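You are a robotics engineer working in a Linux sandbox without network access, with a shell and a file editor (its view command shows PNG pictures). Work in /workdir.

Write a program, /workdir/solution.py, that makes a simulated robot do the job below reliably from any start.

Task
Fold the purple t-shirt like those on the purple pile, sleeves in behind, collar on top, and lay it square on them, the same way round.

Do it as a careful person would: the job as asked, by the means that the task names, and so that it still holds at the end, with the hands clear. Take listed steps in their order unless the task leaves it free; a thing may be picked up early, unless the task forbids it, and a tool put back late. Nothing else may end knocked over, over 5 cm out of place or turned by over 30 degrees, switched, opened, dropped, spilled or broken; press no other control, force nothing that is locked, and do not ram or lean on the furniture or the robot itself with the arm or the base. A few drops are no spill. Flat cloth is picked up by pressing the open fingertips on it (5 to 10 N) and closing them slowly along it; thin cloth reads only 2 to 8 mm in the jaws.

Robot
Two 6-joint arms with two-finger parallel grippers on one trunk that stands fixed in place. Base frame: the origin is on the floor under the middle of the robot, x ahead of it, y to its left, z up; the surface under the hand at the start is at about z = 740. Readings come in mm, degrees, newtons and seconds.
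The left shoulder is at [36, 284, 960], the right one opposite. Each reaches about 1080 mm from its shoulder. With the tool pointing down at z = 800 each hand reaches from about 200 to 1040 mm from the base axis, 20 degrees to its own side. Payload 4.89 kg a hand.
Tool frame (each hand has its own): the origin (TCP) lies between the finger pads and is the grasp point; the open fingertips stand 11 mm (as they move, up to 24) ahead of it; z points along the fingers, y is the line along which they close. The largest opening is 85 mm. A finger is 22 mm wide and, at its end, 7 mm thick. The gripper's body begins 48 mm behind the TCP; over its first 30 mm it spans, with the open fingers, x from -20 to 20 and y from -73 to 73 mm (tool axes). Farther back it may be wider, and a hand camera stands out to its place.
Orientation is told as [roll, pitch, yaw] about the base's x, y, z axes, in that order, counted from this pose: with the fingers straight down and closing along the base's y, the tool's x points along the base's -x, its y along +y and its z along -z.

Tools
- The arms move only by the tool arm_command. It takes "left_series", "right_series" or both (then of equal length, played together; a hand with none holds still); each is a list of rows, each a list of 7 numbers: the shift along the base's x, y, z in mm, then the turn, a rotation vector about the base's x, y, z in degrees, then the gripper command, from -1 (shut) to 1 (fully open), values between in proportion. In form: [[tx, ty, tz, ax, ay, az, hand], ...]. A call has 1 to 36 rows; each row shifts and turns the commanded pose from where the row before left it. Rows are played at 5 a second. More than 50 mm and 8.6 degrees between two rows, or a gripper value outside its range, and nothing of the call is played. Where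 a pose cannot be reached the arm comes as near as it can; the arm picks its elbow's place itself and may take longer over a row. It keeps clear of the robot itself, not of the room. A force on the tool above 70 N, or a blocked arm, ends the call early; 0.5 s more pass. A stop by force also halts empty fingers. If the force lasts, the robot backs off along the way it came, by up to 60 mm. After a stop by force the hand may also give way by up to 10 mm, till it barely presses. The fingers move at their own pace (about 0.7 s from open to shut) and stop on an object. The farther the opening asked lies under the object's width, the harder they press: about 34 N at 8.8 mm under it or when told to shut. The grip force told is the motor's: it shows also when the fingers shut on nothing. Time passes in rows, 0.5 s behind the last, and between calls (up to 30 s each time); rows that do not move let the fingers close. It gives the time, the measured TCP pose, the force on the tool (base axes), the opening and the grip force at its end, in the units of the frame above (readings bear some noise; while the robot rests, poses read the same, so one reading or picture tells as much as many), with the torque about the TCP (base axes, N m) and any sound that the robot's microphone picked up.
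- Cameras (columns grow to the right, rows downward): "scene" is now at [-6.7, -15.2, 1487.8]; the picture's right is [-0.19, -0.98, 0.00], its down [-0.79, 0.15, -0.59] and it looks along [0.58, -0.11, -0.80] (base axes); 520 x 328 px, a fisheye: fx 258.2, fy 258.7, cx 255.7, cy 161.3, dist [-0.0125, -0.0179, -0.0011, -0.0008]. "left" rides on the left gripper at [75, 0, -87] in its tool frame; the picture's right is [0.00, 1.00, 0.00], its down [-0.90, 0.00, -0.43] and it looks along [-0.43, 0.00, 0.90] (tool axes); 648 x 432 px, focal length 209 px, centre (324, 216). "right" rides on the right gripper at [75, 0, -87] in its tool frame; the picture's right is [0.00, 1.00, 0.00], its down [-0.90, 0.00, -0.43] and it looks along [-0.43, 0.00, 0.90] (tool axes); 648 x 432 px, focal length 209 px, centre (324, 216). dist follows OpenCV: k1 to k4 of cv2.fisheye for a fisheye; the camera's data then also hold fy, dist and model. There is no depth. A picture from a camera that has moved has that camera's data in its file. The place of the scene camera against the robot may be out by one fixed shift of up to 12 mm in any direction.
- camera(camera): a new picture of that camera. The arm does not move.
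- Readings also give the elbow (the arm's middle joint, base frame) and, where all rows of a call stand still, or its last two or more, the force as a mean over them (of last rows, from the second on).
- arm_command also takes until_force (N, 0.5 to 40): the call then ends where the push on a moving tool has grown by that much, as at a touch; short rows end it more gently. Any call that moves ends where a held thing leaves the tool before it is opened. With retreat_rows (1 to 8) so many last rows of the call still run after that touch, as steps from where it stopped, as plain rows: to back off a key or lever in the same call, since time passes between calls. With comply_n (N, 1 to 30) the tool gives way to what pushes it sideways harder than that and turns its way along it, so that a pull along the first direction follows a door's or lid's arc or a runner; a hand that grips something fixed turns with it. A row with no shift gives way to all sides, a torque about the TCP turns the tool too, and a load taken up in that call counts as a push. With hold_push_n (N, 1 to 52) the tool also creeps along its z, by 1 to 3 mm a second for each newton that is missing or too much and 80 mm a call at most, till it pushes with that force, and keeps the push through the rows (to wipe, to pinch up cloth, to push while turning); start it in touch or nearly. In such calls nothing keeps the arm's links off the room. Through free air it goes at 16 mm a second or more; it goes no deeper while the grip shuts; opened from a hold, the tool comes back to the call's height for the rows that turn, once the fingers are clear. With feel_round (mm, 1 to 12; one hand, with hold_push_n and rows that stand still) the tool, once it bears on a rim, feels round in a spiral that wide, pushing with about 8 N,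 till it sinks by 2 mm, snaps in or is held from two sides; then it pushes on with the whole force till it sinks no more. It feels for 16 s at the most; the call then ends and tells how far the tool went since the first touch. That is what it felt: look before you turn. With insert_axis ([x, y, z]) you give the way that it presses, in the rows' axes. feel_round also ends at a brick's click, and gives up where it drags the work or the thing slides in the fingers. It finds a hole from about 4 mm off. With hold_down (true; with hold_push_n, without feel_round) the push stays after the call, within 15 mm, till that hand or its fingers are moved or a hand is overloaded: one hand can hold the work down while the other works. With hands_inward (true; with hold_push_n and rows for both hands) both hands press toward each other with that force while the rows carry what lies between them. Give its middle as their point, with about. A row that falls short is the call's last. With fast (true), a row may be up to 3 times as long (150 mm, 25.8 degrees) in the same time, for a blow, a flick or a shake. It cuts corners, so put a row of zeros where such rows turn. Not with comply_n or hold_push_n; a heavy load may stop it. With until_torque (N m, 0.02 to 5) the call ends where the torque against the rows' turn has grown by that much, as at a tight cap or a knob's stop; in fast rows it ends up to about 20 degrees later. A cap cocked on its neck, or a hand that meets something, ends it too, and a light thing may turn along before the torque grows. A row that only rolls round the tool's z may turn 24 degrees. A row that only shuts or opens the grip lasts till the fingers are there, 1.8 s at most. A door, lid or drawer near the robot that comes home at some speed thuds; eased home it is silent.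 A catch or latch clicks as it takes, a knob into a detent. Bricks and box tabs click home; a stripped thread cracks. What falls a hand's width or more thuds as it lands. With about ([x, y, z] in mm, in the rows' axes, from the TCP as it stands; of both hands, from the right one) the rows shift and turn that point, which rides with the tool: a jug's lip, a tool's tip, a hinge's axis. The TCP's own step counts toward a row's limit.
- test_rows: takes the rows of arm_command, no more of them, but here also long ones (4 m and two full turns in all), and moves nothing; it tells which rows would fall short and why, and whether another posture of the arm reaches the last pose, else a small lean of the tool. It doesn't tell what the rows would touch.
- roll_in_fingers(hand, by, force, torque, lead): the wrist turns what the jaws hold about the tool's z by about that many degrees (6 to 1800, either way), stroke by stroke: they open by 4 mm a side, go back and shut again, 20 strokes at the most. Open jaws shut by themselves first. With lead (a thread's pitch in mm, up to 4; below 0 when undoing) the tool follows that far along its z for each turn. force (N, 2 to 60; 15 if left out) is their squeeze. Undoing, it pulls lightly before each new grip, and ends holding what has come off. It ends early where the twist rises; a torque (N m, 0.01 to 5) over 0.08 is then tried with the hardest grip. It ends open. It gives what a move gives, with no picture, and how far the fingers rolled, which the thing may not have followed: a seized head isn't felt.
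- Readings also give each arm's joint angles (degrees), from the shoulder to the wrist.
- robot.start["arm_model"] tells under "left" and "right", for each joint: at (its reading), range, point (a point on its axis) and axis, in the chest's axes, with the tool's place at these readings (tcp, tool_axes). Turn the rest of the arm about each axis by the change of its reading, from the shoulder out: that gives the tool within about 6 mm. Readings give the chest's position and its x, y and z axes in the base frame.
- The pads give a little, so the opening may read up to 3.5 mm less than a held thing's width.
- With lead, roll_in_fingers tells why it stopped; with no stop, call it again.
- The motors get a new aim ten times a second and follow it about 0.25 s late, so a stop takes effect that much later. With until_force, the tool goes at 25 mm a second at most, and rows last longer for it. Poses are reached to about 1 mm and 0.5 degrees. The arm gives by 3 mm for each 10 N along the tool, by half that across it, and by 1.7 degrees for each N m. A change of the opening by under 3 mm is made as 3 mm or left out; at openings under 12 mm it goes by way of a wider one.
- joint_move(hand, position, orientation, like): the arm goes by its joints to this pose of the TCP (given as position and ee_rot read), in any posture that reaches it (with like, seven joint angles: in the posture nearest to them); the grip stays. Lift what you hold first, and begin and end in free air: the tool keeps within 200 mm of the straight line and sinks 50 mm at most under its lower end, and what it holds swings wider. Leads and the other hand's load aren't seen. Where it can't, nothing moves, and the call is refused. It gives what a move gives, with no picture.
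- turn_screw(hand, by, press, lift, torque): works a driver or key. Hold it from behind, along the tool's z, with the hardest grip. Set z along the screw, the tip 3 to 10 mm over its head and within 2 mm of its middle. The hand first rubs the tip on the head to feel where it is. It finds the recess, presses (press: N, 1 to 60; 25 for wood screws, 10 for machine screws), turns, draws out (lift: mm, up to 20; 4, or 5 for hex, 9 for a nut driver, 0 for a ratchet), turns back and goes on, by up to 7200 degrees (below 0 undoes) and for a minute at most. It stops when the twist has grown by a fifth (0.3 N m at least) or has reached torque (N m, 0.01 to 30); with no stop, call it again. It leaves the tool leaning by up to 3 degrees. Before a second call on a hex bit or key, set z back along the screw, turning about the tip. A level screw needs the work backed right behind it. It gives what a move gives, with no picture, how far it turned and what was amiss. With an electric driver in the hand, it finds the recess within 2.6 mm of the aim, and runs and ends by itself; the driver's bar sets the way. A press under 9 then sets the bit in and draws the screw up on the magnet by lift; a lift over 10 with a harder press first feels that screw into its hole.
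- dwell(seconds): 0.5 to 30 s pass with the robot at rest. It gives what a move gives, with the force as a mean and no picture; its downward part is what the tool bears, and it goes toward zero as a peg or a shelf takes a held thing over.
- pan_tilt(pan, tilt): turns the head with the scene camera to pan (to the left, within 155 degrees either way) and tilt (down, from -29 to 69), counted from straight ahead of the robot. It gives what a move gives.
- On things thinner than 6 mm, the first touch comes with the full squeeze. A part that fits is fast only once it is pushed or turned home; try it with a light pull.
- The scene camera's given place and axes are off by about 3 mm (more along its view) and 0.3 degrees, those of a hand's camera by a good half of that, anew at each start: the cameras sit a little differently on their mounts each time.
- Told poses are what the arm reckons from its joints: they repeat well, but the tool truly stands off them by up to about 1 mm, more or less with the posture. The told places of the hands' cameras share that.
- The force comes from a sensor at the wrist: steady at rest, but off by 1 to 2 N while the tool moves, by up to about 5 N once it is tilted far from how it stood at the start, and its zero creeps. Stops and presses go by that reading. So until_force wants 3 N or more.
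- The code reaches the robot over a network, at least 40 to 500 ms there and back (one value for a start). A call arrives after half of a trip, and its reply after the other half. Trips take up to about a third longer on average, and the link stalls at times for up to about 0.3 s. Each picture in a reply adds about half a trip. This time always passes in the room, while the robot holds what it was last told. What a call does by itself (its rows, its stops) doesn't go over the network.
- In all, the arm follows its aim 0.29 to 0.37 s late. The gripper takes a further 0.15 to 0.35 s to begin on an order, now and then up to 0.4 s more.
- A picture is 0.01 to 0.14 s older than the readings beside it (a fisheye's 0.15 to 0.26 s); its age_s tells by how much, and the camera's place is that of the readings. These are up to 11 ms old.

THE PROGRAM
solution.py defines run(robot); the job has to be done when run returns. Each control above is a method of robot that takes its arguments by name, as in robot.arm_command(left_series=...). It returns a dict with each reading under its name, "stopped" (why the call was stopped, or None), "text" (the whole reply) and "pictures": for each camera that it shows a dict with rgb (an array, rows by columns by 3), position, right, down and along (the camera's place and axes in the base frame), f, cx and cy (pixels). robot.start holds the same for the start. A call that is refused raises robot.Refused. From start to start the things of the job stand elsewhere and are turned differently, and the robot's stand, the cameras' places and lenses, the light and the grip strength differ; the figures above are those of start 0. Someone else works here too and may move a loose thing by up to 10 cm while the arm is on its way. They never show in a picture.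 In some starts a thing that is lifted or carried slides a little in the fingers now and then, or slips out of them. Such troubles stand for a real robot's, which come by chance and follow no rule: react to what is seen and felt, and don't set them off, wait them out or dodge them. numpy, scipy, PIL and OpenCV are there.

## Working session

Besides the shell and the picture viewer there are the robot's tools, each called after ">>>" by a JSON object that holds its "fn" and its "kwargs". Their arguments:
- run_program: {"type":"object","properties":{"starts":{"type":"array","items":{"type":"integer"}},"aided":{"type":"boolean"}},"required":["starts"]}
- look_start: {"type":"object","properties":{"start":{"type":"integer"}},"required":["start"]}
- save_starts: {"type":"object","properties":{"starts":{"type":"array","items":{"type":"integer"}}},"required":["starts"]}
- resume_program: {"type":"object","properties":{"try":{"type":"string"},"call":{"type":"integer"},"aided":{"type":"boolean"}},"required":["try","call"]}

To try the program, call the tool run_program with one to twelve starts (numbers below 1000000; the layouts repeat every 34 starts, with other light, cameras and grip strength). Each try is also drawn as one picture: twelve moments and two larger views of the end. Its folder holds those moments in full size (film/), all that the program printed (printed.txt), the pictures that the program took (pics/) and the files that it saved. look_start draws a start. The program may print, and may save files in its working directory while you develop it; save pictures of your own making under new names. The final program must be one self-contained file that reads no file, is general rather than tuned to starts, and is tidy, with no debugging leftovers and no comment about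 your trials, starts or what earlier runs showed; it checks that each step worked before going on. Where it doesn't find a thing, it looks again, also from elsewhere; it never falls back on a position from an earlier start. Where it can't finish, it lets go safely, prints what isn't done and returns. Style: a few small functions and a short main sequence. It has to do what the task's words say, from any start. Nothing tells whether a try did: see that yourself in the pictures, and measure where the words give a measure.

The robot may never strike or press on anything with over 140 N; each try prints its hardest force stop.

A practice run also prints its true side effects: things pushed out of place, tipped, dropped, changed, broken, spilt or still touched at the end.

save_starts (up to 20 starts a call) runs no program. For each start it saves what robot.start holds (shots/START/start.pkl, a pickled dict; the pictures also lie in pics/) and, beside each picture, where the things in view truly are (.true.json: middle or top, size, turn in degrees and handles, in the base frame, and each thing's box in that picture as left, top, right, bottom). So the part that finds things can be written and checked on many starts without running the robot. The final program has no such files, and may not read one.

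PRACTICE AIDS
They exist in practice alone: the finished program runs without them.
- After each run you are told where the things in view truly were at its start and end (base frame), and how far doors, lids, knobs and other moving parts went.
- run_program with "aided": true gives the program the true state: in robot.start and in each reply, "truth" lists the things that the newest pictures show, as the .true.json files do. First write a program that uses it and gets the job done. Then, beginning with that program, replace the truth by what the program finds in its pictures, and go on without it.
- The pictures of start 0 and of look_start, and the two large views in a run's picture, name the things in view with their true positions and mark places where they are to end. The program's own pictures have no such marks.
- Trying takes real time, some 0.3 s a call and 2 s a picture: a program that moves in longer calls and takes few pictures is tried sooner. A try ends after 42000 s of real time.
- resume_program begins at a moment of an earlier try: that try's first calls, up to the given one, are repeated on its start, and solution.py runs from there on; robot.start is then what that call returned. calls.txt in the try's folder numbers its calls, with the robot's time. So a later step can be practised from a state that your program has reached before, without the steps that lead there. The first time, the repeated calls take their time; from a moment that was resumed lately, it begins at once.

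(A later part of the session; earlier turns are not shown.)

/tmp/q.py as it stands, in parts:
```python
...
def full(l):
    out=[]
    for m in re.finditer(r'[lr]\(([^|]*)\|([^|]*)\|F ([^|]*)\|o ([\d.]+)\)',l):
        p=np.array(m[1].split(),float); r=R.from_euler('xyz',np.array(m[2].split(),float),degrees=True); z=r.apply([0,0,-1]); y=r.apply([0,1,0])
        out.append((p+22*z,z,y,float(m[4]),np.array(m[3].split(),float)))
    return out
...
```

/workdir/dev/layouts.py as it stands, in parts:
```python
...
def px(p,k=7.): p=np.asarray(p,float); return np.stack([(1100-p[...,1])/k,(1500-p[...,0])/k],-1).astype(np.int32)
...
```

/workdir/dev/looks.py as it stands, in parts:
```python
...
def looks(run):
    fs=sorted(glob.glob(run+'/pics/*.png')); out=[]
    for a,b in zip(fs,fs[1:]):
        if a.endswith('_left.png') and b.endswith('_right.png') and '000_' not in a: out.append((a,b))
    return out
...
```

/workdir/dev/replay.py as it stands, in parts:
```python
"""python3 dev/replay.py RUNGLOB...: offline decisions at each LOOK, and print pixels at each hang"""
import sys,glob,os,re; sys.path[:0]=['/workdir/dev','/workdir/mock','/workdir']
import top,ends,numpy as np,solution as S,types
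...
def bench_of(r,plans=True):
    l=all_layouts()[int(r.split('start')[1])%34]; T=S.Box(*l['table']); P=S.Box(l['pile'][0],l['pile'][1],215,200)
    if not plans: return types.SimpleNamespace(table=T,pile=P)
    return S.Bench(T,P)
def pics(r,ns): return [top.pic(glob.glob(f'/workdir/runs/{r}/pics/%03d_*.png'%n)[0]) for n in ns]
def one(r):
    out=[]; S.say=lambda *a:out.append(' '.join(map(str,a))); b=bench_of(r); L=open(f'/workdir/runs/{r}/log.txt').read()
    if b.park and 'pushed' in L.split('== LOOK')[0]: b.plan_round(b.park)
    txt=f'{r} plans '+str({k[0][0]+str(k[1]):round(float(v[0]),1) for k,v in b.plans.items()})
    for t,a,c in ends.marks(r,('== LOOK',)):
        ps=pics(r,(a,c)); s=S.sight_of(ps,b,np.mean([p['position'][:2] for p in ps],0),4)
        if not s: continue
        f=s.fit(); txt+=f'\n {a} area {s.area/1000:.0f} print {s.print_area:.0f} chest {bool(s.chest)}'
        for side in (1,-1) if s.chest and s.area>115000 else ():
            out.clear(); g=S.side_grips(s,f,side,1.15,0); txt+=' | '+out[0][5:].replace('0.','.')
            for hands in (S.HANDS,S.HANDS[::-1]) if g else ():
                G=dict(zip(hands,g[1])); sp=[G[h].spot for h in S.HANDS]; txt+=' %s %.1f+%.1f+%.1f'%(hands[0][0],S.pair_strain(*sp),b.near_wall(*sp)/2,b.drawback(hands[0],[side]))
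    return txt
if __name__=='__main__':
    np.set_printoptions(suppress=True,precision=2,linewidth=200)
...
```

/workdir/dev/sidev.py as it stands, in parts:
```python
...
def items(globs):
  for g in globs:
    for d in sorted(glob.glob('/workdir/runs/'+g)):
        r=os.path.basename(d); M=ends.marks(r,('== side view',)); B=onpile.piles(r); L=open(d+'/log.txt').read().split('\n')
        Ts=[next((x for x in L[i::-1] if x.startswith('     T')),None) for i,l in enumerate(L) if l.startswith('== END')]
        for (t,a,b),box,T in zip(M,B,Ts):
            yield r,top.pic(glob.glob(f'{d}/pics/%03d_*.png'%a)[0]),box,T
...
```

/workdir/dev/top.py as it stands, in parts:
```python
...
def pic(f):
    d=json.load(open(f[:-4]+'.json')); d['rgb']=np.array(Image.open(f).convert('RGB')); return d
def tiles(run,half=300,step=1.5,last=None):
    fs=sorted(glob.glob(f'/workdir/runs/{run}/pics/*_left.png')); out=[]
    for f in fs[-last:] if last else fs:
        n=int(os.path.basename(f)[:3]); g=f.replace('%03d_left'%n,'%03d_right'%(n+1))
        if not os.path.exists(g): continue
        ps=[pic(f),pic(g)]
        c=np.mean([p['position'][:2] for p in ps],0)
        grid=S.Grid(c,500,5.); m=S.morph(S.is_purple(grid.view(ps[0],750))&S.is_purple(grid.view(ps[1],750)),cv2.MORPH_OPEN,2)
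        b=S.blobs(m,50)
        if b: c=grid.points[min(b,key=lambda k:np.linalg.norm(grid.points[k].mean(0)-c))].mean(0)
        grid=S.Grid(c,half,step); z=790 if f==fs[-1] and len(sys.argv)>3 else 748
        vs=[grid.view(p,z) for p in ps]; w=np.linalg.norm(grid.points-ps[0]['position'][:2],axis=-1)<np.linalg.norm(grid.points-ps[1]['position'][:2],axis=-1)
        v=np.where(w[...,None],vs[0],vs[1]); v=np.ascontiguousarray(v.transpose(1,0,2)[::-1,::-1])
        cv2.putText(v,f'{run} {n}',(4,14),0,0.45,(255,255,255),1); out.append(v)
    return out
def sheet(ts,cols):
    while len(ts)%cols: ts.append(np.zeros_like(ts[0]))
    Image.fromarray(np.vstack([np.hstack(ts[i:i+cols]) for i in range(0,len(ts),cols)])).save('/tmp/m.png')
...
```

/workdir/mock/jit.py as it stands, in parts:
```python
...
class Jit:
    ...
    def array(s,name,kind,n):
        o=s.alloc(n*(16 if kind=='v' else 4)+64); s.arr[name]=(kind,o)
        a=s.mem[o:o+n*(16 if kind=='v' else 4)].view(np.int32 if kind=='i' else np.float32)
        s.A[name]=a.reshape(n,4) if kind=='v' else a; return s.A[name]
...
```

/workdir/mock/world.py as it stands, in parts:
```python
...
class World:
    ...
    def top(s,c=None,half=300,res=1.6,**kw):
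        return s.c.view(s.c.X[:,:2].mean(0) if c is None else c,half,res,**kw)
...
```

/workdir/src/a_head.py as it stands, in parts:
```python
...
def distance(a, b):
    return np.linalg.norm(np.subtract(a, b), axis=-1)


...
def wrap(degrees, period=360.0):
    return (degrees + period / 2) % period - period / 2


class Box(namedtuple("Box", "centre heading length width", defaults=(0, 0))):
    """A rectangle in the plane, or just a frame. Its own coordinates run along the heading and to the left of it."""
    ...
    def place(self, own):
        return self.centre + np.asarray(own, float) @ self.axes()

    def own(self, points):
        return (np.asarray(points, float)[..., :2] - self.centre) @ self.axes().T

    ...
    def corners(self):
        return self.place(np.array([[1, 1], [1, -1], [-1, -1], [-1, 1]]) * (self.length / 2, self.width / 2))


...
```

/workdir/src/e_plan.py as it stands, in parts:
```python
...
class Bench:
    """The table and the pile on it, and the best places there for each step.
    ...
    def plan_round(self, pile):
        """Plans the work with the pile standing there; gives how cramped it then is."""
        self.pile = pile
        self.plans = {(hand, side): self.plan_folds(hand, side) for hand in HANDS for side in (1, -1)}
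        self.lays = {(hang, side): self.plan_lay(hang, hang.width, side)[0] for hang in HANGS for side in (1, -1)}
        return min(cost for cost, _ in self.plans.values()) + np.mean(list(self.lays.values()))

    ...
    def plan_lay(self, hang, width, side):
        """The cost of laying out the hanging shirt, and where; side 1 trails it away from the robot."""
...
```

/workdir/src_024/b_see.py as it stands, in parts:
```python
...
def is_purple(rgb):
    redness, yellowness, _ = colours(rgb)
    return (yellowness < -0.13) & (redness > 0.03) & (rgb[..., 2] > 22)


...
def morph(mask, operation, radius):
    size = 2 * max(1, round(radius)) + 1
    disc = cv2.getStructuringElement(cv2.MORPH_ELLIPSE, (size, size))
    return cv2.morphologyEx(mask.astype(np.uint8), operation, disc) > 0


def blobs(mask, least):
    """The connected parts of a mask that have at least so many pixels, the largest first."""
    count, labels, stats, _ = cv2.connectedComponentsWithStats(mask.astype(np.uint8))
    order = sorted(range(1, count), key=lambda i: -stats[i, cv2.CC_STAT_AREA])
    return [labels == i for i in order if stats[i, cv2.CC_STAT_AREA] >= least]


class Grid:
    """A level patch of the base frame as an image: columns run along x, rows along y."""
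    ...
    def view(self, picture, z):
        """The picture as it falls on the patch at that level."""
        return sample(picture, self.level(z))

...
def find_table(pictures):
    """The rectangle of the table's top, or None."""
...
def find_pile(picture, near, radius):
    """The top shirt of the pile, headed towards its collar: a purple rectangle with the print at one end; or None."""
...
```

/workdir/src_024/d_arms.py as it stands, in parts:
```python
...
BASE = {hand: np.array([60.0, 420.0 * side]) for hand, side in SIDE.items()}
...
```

```bash
cd /workdir
cat > dev/story.py <<'EOF'
"""python3 dev/story.py RUN [COLS] [FROM] [TO]: every look of a final-build run (no log), rectified, with its time; scene pictures too with env SC=1"""
import sys,glob,os,re; sys.path[:0]=['/workdir/dev','/workdir/mock','/workdir']
import top,numpy as np,cv2,solution as S
from replay import bench_of
num=lambda f:int(os.path.basename(f).split('_')[0])
def shots(r):
    d='/workdir/runs/'+r; F=sorted(glob.glob(d+'/pics/*.png'),key=num)[3:]
    t=[float(l.split()[1]) for l in open(d+'/calls.txt') if l.split()[3]=='camera']
    assert len(t)==len(F),(len(t),len(F)); return list(zip(F,t))
def looks(r):
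    A=shots(r); i=0
    while i<len(A):
        f,t=A[i]
        if f.endswith('left.png') and i+1<len(A) and A[i+1][0].endswith('right.png') and A[i+1][1]-t<1.5: yield t,'pair',[f,A[i+1][0]]; i+=2
        else: yield t,f.split('_')[-1][:-4],[f]; i+=1
def tile(fs,half=330,size=240,z=748):
    ps=[top.pic(f) for f in fs]; c=np.mean([p['position'][:2] for p in ps],0); grid=S.Grid(c,500,5.)
    m=S.morph(S.is_purple(grid.view(ps[0],750))&S.is_purple(grid.view(ps[1],750)),cv2.MORPH_OPEN,2); b=S.blobs(m,300)
    if b: c=grid.points[min(b,key=lambda k:np.linalg.norm(grid.points[k].mean(0)-c))].mean(0)
    grid=S.Grid(c,half,2*half/size); vs=[grid.view(p,z) for p in ps]; w=S.distance(grid.points,ps[0]['position'][:2])<S.distance(grid.points,ps[1]['position'][:2])
    return np.ascontiguousarray(np.where(w[...,None],*vs).transpose(1,0,2)[::-1,::-1][:size,:size])
if __name__=='__main__':
    r=sys.argv[1]; cols=int(sys.argv[2]); lo,hi=(map(float,sys.argv[3:5]) if len(sys.argv)>4 else (0,1e9)); ts=[]; size=1960//cols
    for t,k,fs in looks(r):
        if not lo<=t<=hi: continue
        if k=='pair': v=tile(fs,size=size)
        elif k=='scene' and os.environ.get('SC'): v=cv2.resize(top.pic(fs[0])['rgb'][:,96:424],(size,size))
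        else: continue
        cv2.putText(v,'%.0f #%d'%(t,num(fs[0])),(3,14),0,0.5,(0,0,0),3); cv2.putText(v,'%.0f #%d'%(t,num(fs[0])),(3,14),0,0.5,(255,255,255),1); ts.append(v)
    top.sheet(ts,cols)
EOF
rm -f /tmp/m.png; SC=1 python3 dev/story.py 025_start409 5 0 232; cat runs/025_start409/printed.txt
```

```text
Trying again at 64 s: a pinch missed the cloth
Trying again at 80 s: a pinch missed the cloth
Trying again at 222 s: the cloth slipped, or a hand was stopped
Not done: the loose shirt was not found
```

View /tmp/m.png

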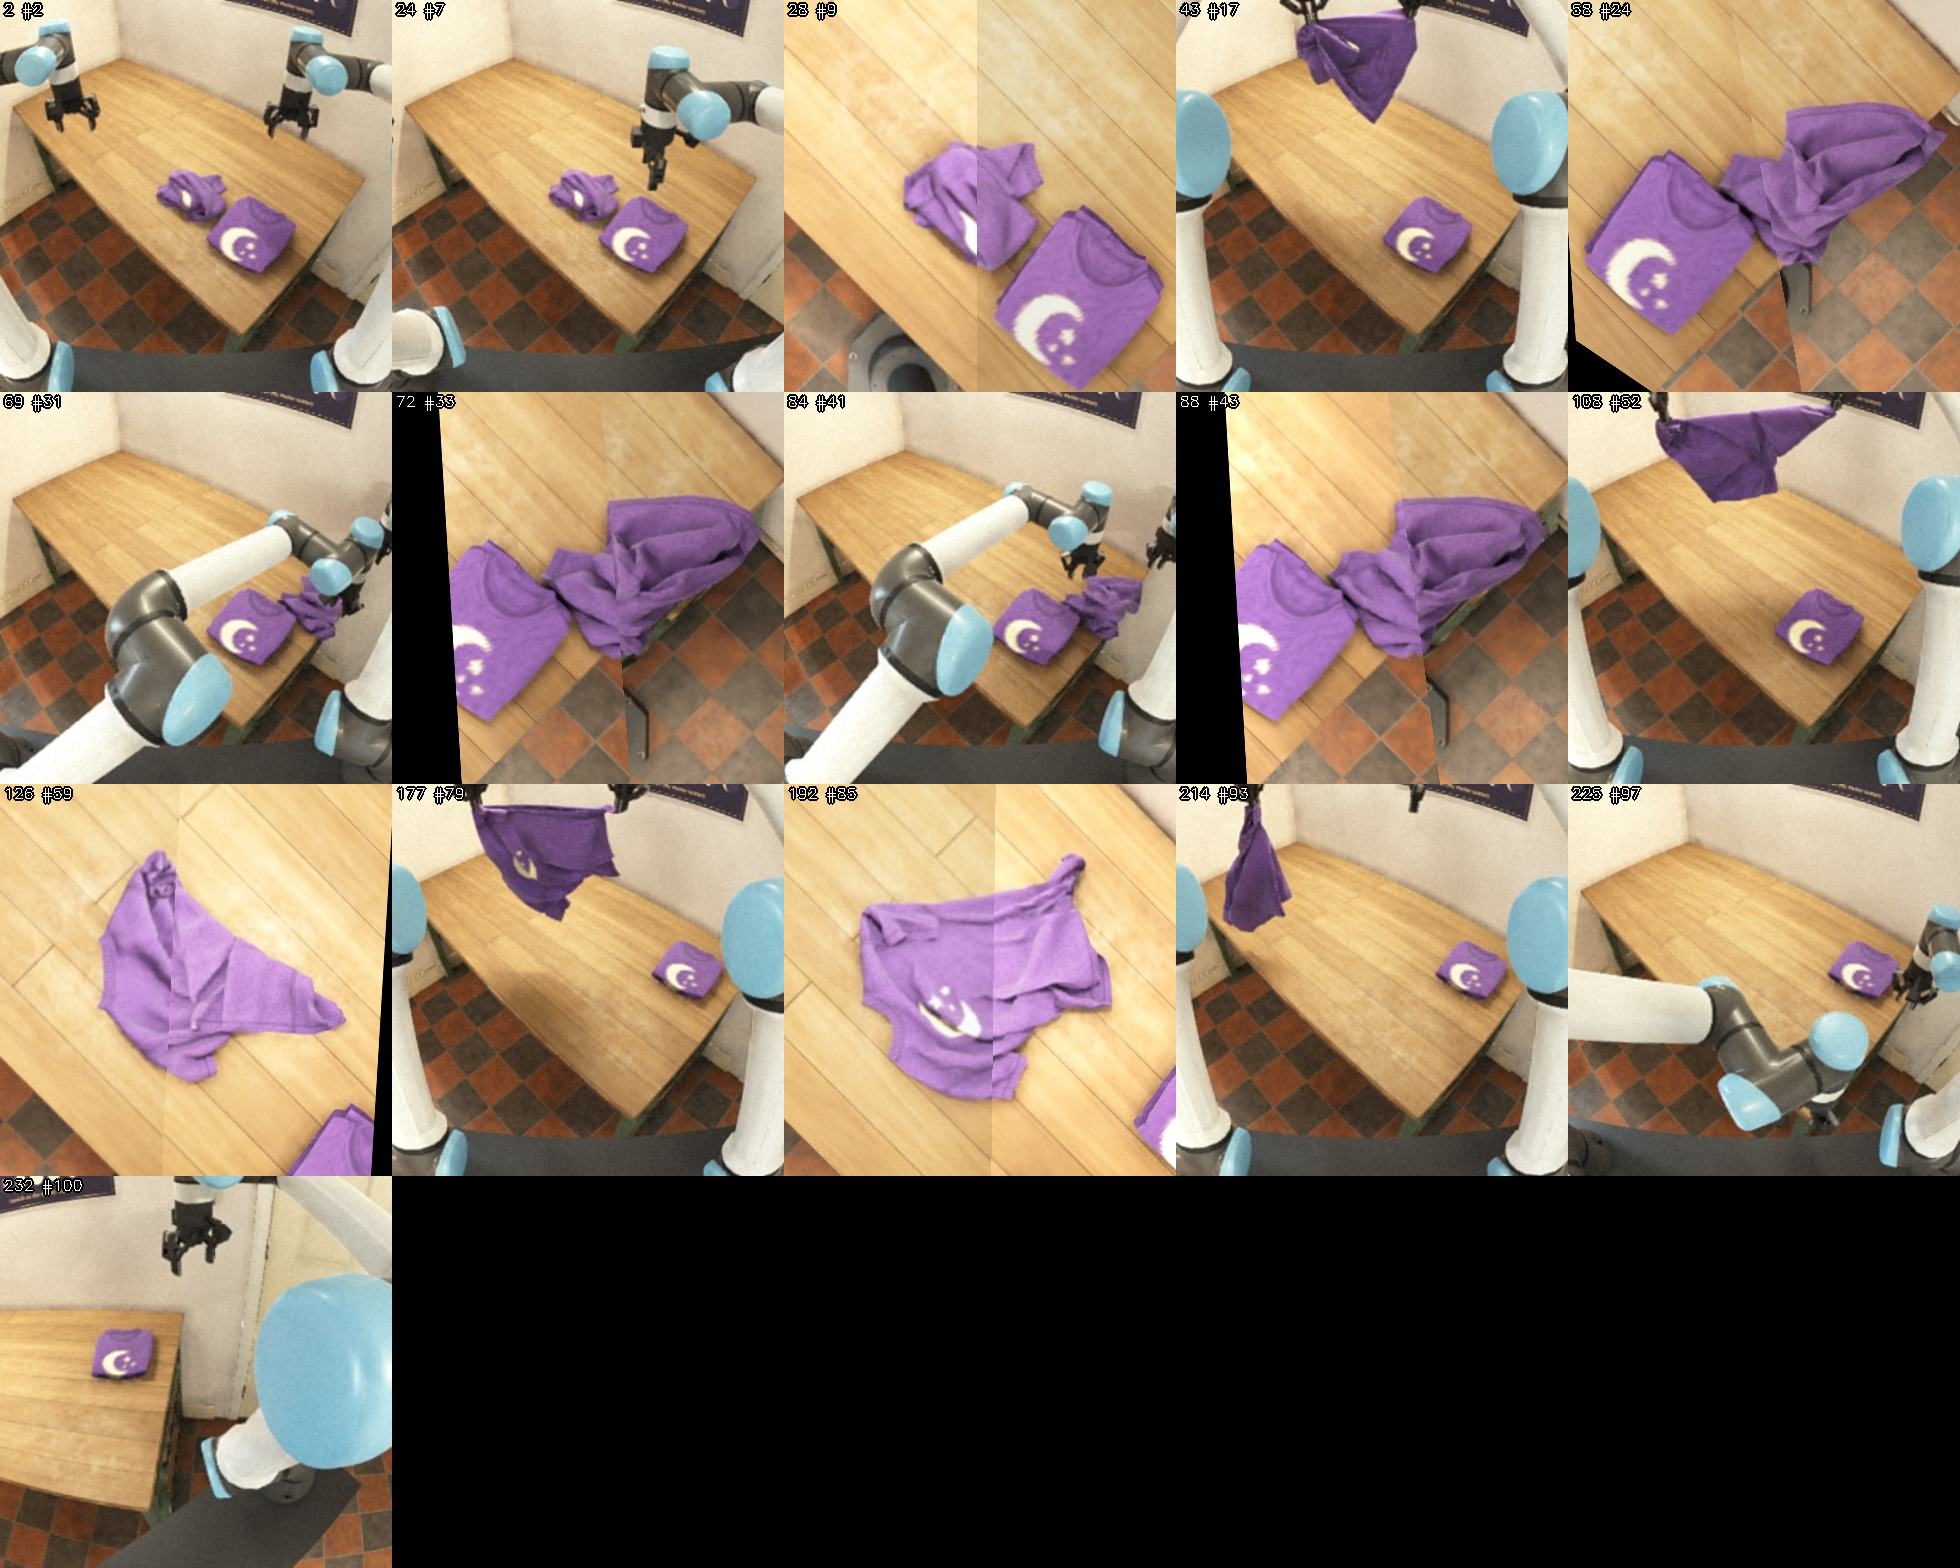

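```bash
cd /workdir && cat > /tmp/tab.py <<'EOF'
import sys,glob,os; sys.path[:0]=['/workdir/dev','/workdir/mock','/workdir']
import top,numpy as np,cv2,solution as S
from replay import bench_of
from multiprocessing import Pool
np.set_printoptions(suppress=True,precision=0)
def load(d): return [top.pic(d+'/pics/'+n+'.png') for n in ('002_scene','000_scene','000_left','000_right')]
def one(d):
    r=os.path.basename(d); T=bench_of(r,False).table; t=S.find_table(load(d))
    c=T.own(t.corners()); return '%s true %.0fx%.0f found a %s b %s turn %.1f'%(r,T.length,T.width,np.array([c[:,0].min(),c[:,0].max()]),np.array([c[:,1].min(),c[:,1].max()]),S.wrap(t.heading-T.heading,180))
if __name__=='__main__':
    for x in Pool(2).map(one,sorted(d for g in sys.argv[1:] for d in glob.glob('/workdir/runs/'+g))): print(x)
EOF
python3 /tmp/tab.py '025_*' '024_*' '023_*' '022_*' '021_*'; cat dev/layouts.py | head -30; ls shots | wc -l
```

```text
021_start205 true 1416x816 found a [-720.  701.] b [-414.  432.] turn 1.2
021_start208 true 1428x768 found a [-709.  918.] b [-387.  431.] turn 0.5
021_start211 true 1644x804 found a [-823.  662.] b [-449.  407.] turn -1.6
021_start217 true 1488x804 found a [-750.  662.] b [-436.  406.] turn -0.5
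021_start218 true 1572x804 found a [-811.  807.] b [-407.  419.] turn 1.7
021_start223 true 1500x780 found a [-744.  756.] b [-372.  432.] turn 0.0
021_start232 true 1356x828 found a [-674.  888.] b [-417.  426.] turn 1.0
021_start236 true 1128x792 found a [-543.  748.] b [-440.  399.] turn -0.5
022_start240 true 1164x732 found a [-576.  816.] b [-366.  426.] turn 0.0
022_start241 true 1584x804 found a [-778.  873.] b [-398.  408.] turn -0.5
022_start242 true 1428x768 found a [-715.  600.] b [-393.  423.] turn 0.5
022_start243 true 1380x804 found a [-702.  738.] b [-402.  402.] turn 0.0
022_start244 true 1464x816 found a [-761.  736.] b [-435.  420.] turn -1.5
022_start245 true 1644x804 found a [-823.  819.] b [-442.  419.] turn -1.6
022_start246 true 1644x816 found a [-840.  816.] b [-414.  402.] turn 0.0
022_start247 true 1332x804 found a [-654.  774.] b [-408.  372.] turn 0.0
022_start248 true 1344x804 found a [-672.  744.] b [-408.  396.] turn 0.0
022_start249 true 1428x792 found a [-725.  654.] b [-406.  416.] turn -0.7
023_start250 true 1488x816 found a [-754.  674.] b [-416.  432.] turn 0.8
023_start251 true 1488x804 found a [-752.  735.] b [-428.  407.] turn -0.7
023_start252 true 1572x804 found a [-786.  859.] b [-410.  397.] turn -0.1
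023_start253 true 1668x828 found a [-845.  617.] b [-429.  394.] turn -0.8
023_start254 true 1548x804 found a [-779.  780.] b [-408.  406.] turn 0.8
023_start255 true 1356x804 found a [-676.  950.] b [-409.  421.] turn -0.5
023_start256 true 1320x768 found a [-669.  926.] b [-387.  437.] turn 0.8
023_start257 true 1500x780 found a [-750.  750.] b [-378.  426.] turn 0.0
023_start258 true 1392x804 found a [-699.  944.] b [-401.  436.] turn 0.8
023_start259 true 1344x816 found a [-673.  915.] b [-400.  412.] turn 0.3
023_start260 true 1320x816 found a [-657.  996.] b [-434.  425.] turn -1.5
023_start261 true 1344x804 found a [-682.  795.] b [-407.  431.] turn 0.9
024_start272 true 1632x816 found a [-818.  610.] b [-404.  413.] turn 0.0
024_start273 true 1416x816 found a [-714.  916.] b [-403.  434.] turn 0.8
024_start288 true 1548x804 found a [-756.  696.] b [-396.  408.] turn 0.0
024_start291 true 1500x780 found a [-732.  696.] b [-384.  432.] turn 0.0
024_start296 true 1548x804 found a [-775.  882.] b [-403.  452.] turn 0.9
024_start298 true 1644x816 found a [-835.  572.] b [-393.  418.] turn 0.3
024_start300 true 1356x828 found a [-668.  718.] b [-410.  417.] turn -0.4
024_start301 true 1536x804 found a [-774.  642.] b [-384.  396.] turn 0.0
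024_start302 true 1452x804 found a [-727.  791.] b [-388.  426.] turn 0.4
024_start304 true 1128x792 found a [-572. 1055.] b [-417.  413.] turn -0.5
024_start305 true 1548x804 found a [-774.  870.] b [-396.  408.] turn 0.0
024_start338 true 1128x792 found a [-576.  644.] b [-431.  414.] turn -1.4
025_start400 true 1644x816 found a [-829.  434.] b [-387.  411.] turn 0.3
025_start401 true 1428x816 found a [-708.  780.] b [-402.  402.] turn 0.0
025_start402 true 1356x828 found a [-663.  580.] b [-381.  434.] turn 0.5
025_start403 true 1536x804 found a [-774.  714.] b [-408.  360.] turn 0.0
025_start404 true 1452x804 found a [-720.  953.] b [-406.  421.] turn 0.4
025_start405 true 1296x804 found a [-648.  984.] b [-402.  402.] turn 0.0
025_start406 true 1128x792 found a [-577.  735.] b [-433.  420.] turn -1.1
025_start407 true 1548x804 found a [-765.  884.] b [-399.  415.] turn -0.4
025_start408 true 1632x816 found a [-818.  830.] b [-410.  427.] turn 0.3
025_start409 true 1416x816 found a [-718.  917.] b [-429.  406.] turn 0.2
025_start410 true 1164x732 found a [-588.  768.] b [-372.  432.] turn 0.0
025_start411 true 1584x804 found a [-774.  882.] b [-378.  414.] turn 0.0
import sys,pickle,os;sys.path[:0]=['/workdir/dev','/workdir/mock']
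from world import *
def all_layouts():
    f='/workdir/dev/layouts.pkl'
    if not os.path.exists(f):
        L=[]
        for n in range(34):
            st,P,tee,T=layout(n); L.append(dict(table=tuple(T),pile=tuple(P[0]),tee=tee))
        pickle.dump(L,open(f,'wb'))
    return pickle.load(open(f,'rb'))
def px(p,k=7.): p=np.asarray(p,float); return np.stack([(1100-p[...,1])/k,(1500-p[...,0])/k],-1).astype(np.int32)
def canvas(l,k=7.):
    im=np.full((int(1600/k),int(1950/k),3),255,np.uint8); T=S0.Box(*l['table']); P=S0.Box(*l['pile'])
    cv2.fillPoly(im,[px(T.corners(),k)],(170,210,240)); cv2.fillPoly(im,[px(P.corners(),k)],(180,60,150)); cv2.line(im,px(P.centre,k),px(P.place((122,0)),k),(255,255,255),1)
    for h,c in zip(HANDS,((255,0,0),(0,0,255))):
        for r in(300,895,1035): cv2.circle(im,px(S0.BASE[h],k),int(r/k),c,1)
    return im
if __name__=='__main__':
    ims=[]
    for n,l in enumerate(all_layouts()):
        im=canvas(l); cv2.fillPoly(im,[px(np.array(l['tee']['corners'])[:,:2])],(220,150,200)); ims.append(im); P=S0.Box(*l['pile'])
        print(n,np.round(P.centre),round(P.heading),'L far/near',[round(np.linalg.norm(P.place(q)-S0.BASE['left'])) for q in((95,80),(-95,80))],'R',[round(np.linalg.norm(P.place(q)-S0.BASE['right'])) for q in((95,-80),(-95,-80))])
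    cv2.imwrite('/tmp/m.png',mont(ims,7,None,range(34)))
36
```

```bash
cd /workdir && cat > /tmp/lays.py <<'EOF'
import sys,glob,os; sys.path[:0]=['/workdir/dev','/workdir/mock','/workdir','/tmp']
import top,numpy as np,cv2,solution as S
from tab import load
from replay import bench_of
from layouts import px
from multiprocessing import Pool
np.set_printoptions(suppress=True,precision=0)
def bench(r):
    d='/workdir/runs/'+r; t=S.find_table(load(d)); p=bench_of(r,False).pile; p=S.find_pile(top.pic(sorted(glob.glob(d+'/pics/*_right.png'))[1]),p.centre,150)
    return S.Bench(t,p)
def canvas(b,k=5.):
    im=np.full((int(1600/k),int(1950/k),3),255,np.uint8); cv2.fillPoly(im,[px(b.table.corners(),k)],(240,210,170)); cv2.fillPoly(im,[px(b.pile.corners(),k)],(150,60,180))
    for h,c in zip(S.HANDS,((0,0,255),(255,0,0))):
        for r in(330,895,1035): cv2.circle(im,px(S.BASE[h],k),int(r/k),c,1)
    return im
def one(r):
    b=bench(r); ims=[]; txt=r
    for parked in (0,1):
        if parked and not b.park: ims+=[np.zeros_like(ims[0])]*2; continue
        if parked: b.plan_round(b.park)
        txt+='\n  parked %d folds %s'%(parked,{k[0][0]+str(k[1]):round(float(v[0]),1) for k,v in b.plans.items()})+' lays '+str({'%d/%d'%(k[0].depth,k[1]):round(float(v),1) for k,v in b.lays.items()})
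        for side in (1,-1):
            im=canvas(b)
            for w,c in ((220,(0,160,0)),(320,(0,160,160)),(420,(200,120,0)),(612,(200,0,0))):
                cost,f=b.plan_lay(S.BY_ANY,w,side); txt+='\n   side %d w %d cost %.1f'%(side,w,cost)
                cv2.polylines(im,[px(S.Box(f.place((230,0)),f.heading,460,w+80).corners(),5.)],True,c,1); cv2.line(im,px(f.place((0,w/2)),5.),px(f.place((0,-w/2)),5.),c,3)
            cv2.putText(im,'%s p%d s%d'%(r[9:],parked,side),(3,14),0,0.5,(0,0,0),1); ims.append(im)
    return txt,ims
if __name__=='__main__':
    R=Pool(2).map(one,sys.argv[1:]); top.sheet(sum((x[1] for x in R),[]),4)
    for x in R: print(x[0].replace('\n   ',' |'))
EOF
rm -f /tmp/m.png; python3 /tmp/lays.py 025_start409 025_start402 025_start406 025_start405
```

```text
025_start409
  parked 0 folds {'l1': 21.6, 'l-1': 27.8, 'r1': 6.3, 'r-1': 7.5} lays {'455/1': 28.5, '455/-1': 4.8, '400/1': 18.8, '400/-1': 7.1, '490/1': 48.8, '490/-1': 18.6, '510/1': 35.2, '510/-1': 5.2} |side 1 w 220 cost 8.7 |side 1 w 320 cost 42.4 |side 1 w 420 cost 63.5 |side 1 w 612 cost 110.3 |side -1 w 220 cost 2.6 |side -1 w 320 cost 5.3 |side -1 w 420 cost 14.5 |side -1 w 612 cost 47.0
  parked 1 folds {'l1': 3.0, 'l-1': 30.0, 'r1': 4.5, 'r-1': 5.5} lays {'455/1': 11.6, '455/-1': 6.4, '400/1': 7.7, '400/-1': 3.8, '490/1': 15.3, '490/-1': 5.8, '510/1': 3.7, '510/-1': 2.9} |side 1 w 220 cost 0.8 |side 1 w 320 cost 6.8 |side 1 w 420 cost 22.9 |side 1 w 612 cost 80.1 |side -1 w 220 cost 0.6 |side -1 w 320 cost 3.4 |side -1 w 420 cost 8.2 |side -1 w 612 cost 13.2
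025_start402
  parked 0 folds {'l1': 28.5, 'l-1': 40.8, 'r1': 23.2, 'r-1': 16.5} lays {'455/1': 68.6, '455/-1': 14.9, '400/1': 53.7, '400/-1': 21.4, '490/1': 90.7, '490/-1': 38.7, '510/1': 63.6, '510/-1': 17.3} |side 1 w 220 cost 36.7 |side 1 w 320 cost 66.7 |side 1 w 420 cost 102.3 |side 1 w 612 cost 106.8 |side -1 w 220 cost 12.1 |side -1 w 320 cost 21.7 |side -1 w 420 cost 42.1 |side -1 w 612 cost 90.4
  parked 1 folds {'l1': 6.1, 'l-1': 63.4, 'r1': 11.4, 'r-1': 9.9} lays {'455/1': 17.8, '455/-1': 12.8, '400/1': 16.1, '400/-1': 7.6, '490/1': 30.5, '490/-1': 16.4, '510/1': 5.2, '510/-1': 5.1} |side 1 w 220 cost 1.4 |side 1 w 320 cost 10.1 |side 1 w 420 cost 37.3 |side 1 w 612 cost 101.8 |side -1 w 220 cost 1.1 |side -1 w 320 cost 6.8 |side -1 w 420 cost 12.8 |side -1 w 612 cost 28.0
025_start406
  parked 0 folds {'l1': 10.2, 'l-1': 9.6, 'r1': 62.5, 'r-1': 22.0} lays {'455/1': 14.7, '455/-1': 7.5, '400/1': 5.1, '400/-1': 2.4, '490/1': 12.9, '490/-1': 15.5, '510/1': 6.8, '510/-1': 2.1} |side 1 w 220 cost 2.8 |side 1 w 320 cost 8.5 |side 1 w 420 cost 25.7 |side 1 w 612 cost 86.8 |side -1 w 220 cost 0.7 |side -1 w 320 cost 2.7 |side -1 w 420 cost 7.8 |side -1 w 612 cost 40.5
025_start405
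  parked 0 folds {'l1': 1.3, 'l-1': 3.7, 'r1': 1.6, 'r-1': 1.3} lays {'455/1': 0.8, '455/-1': 0.5, '400/1': 0.0, '400/-1': 0.0, '490/1': 1.2, '490/-1': 0.8, '510/1': 0.4, '510/-1': 0.0} |side 1 w 220 cost 0.5 |side 1 w 320 cost 0.4 |side 1 w 420 cost 0.3 |side 1 w 612 cost 0.3 |side -1 w 220 cost 0.0 |side -1 w 320 cost 0.0 |side -1 w 420 cost 0.1 |side -1 w 612 cost 0.0
```

View /tmp/m.png

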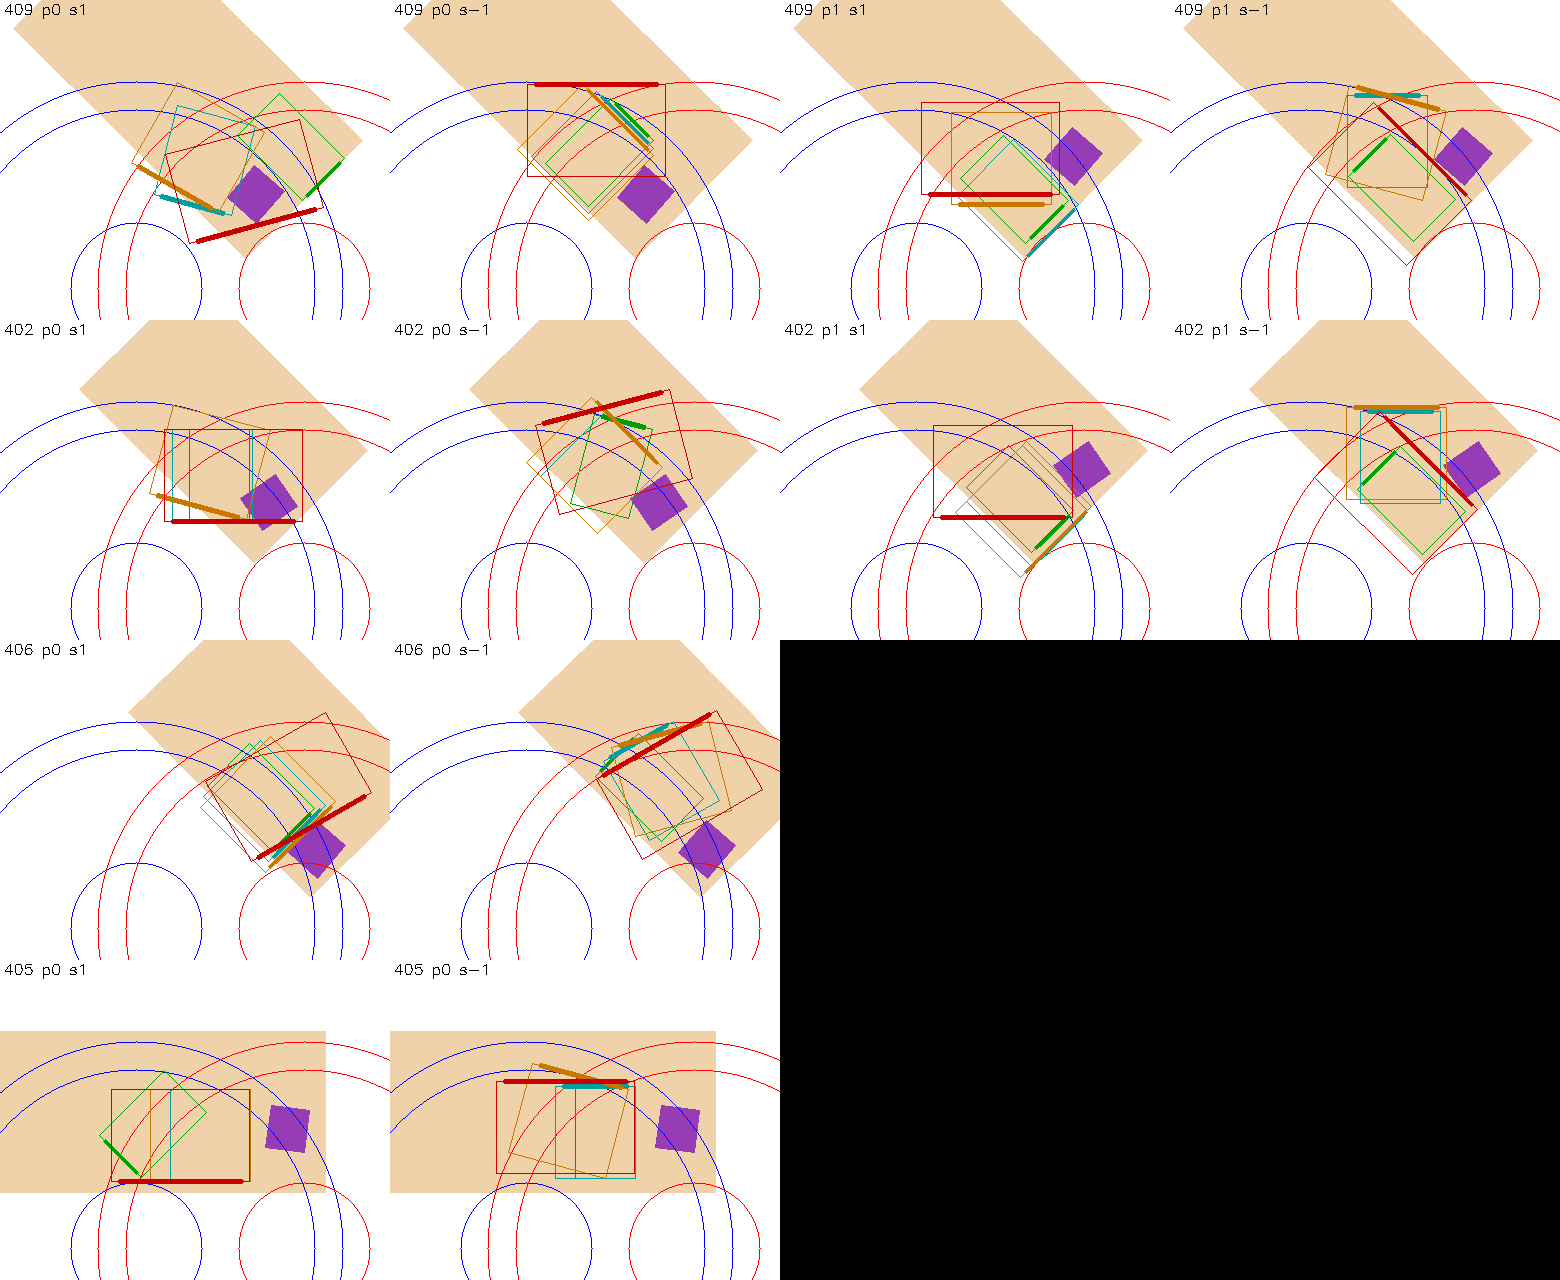

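```bash
cd /workdir && rm -f /tmp/m.png; python3 dev/story.py 025_start402 9; cp /tmp/m.png /tmp/m402.png; python3 dev/story.py 025_start406 9; cp /tmp/m.png /tmp/m406.png
```

```text
(no output)
```

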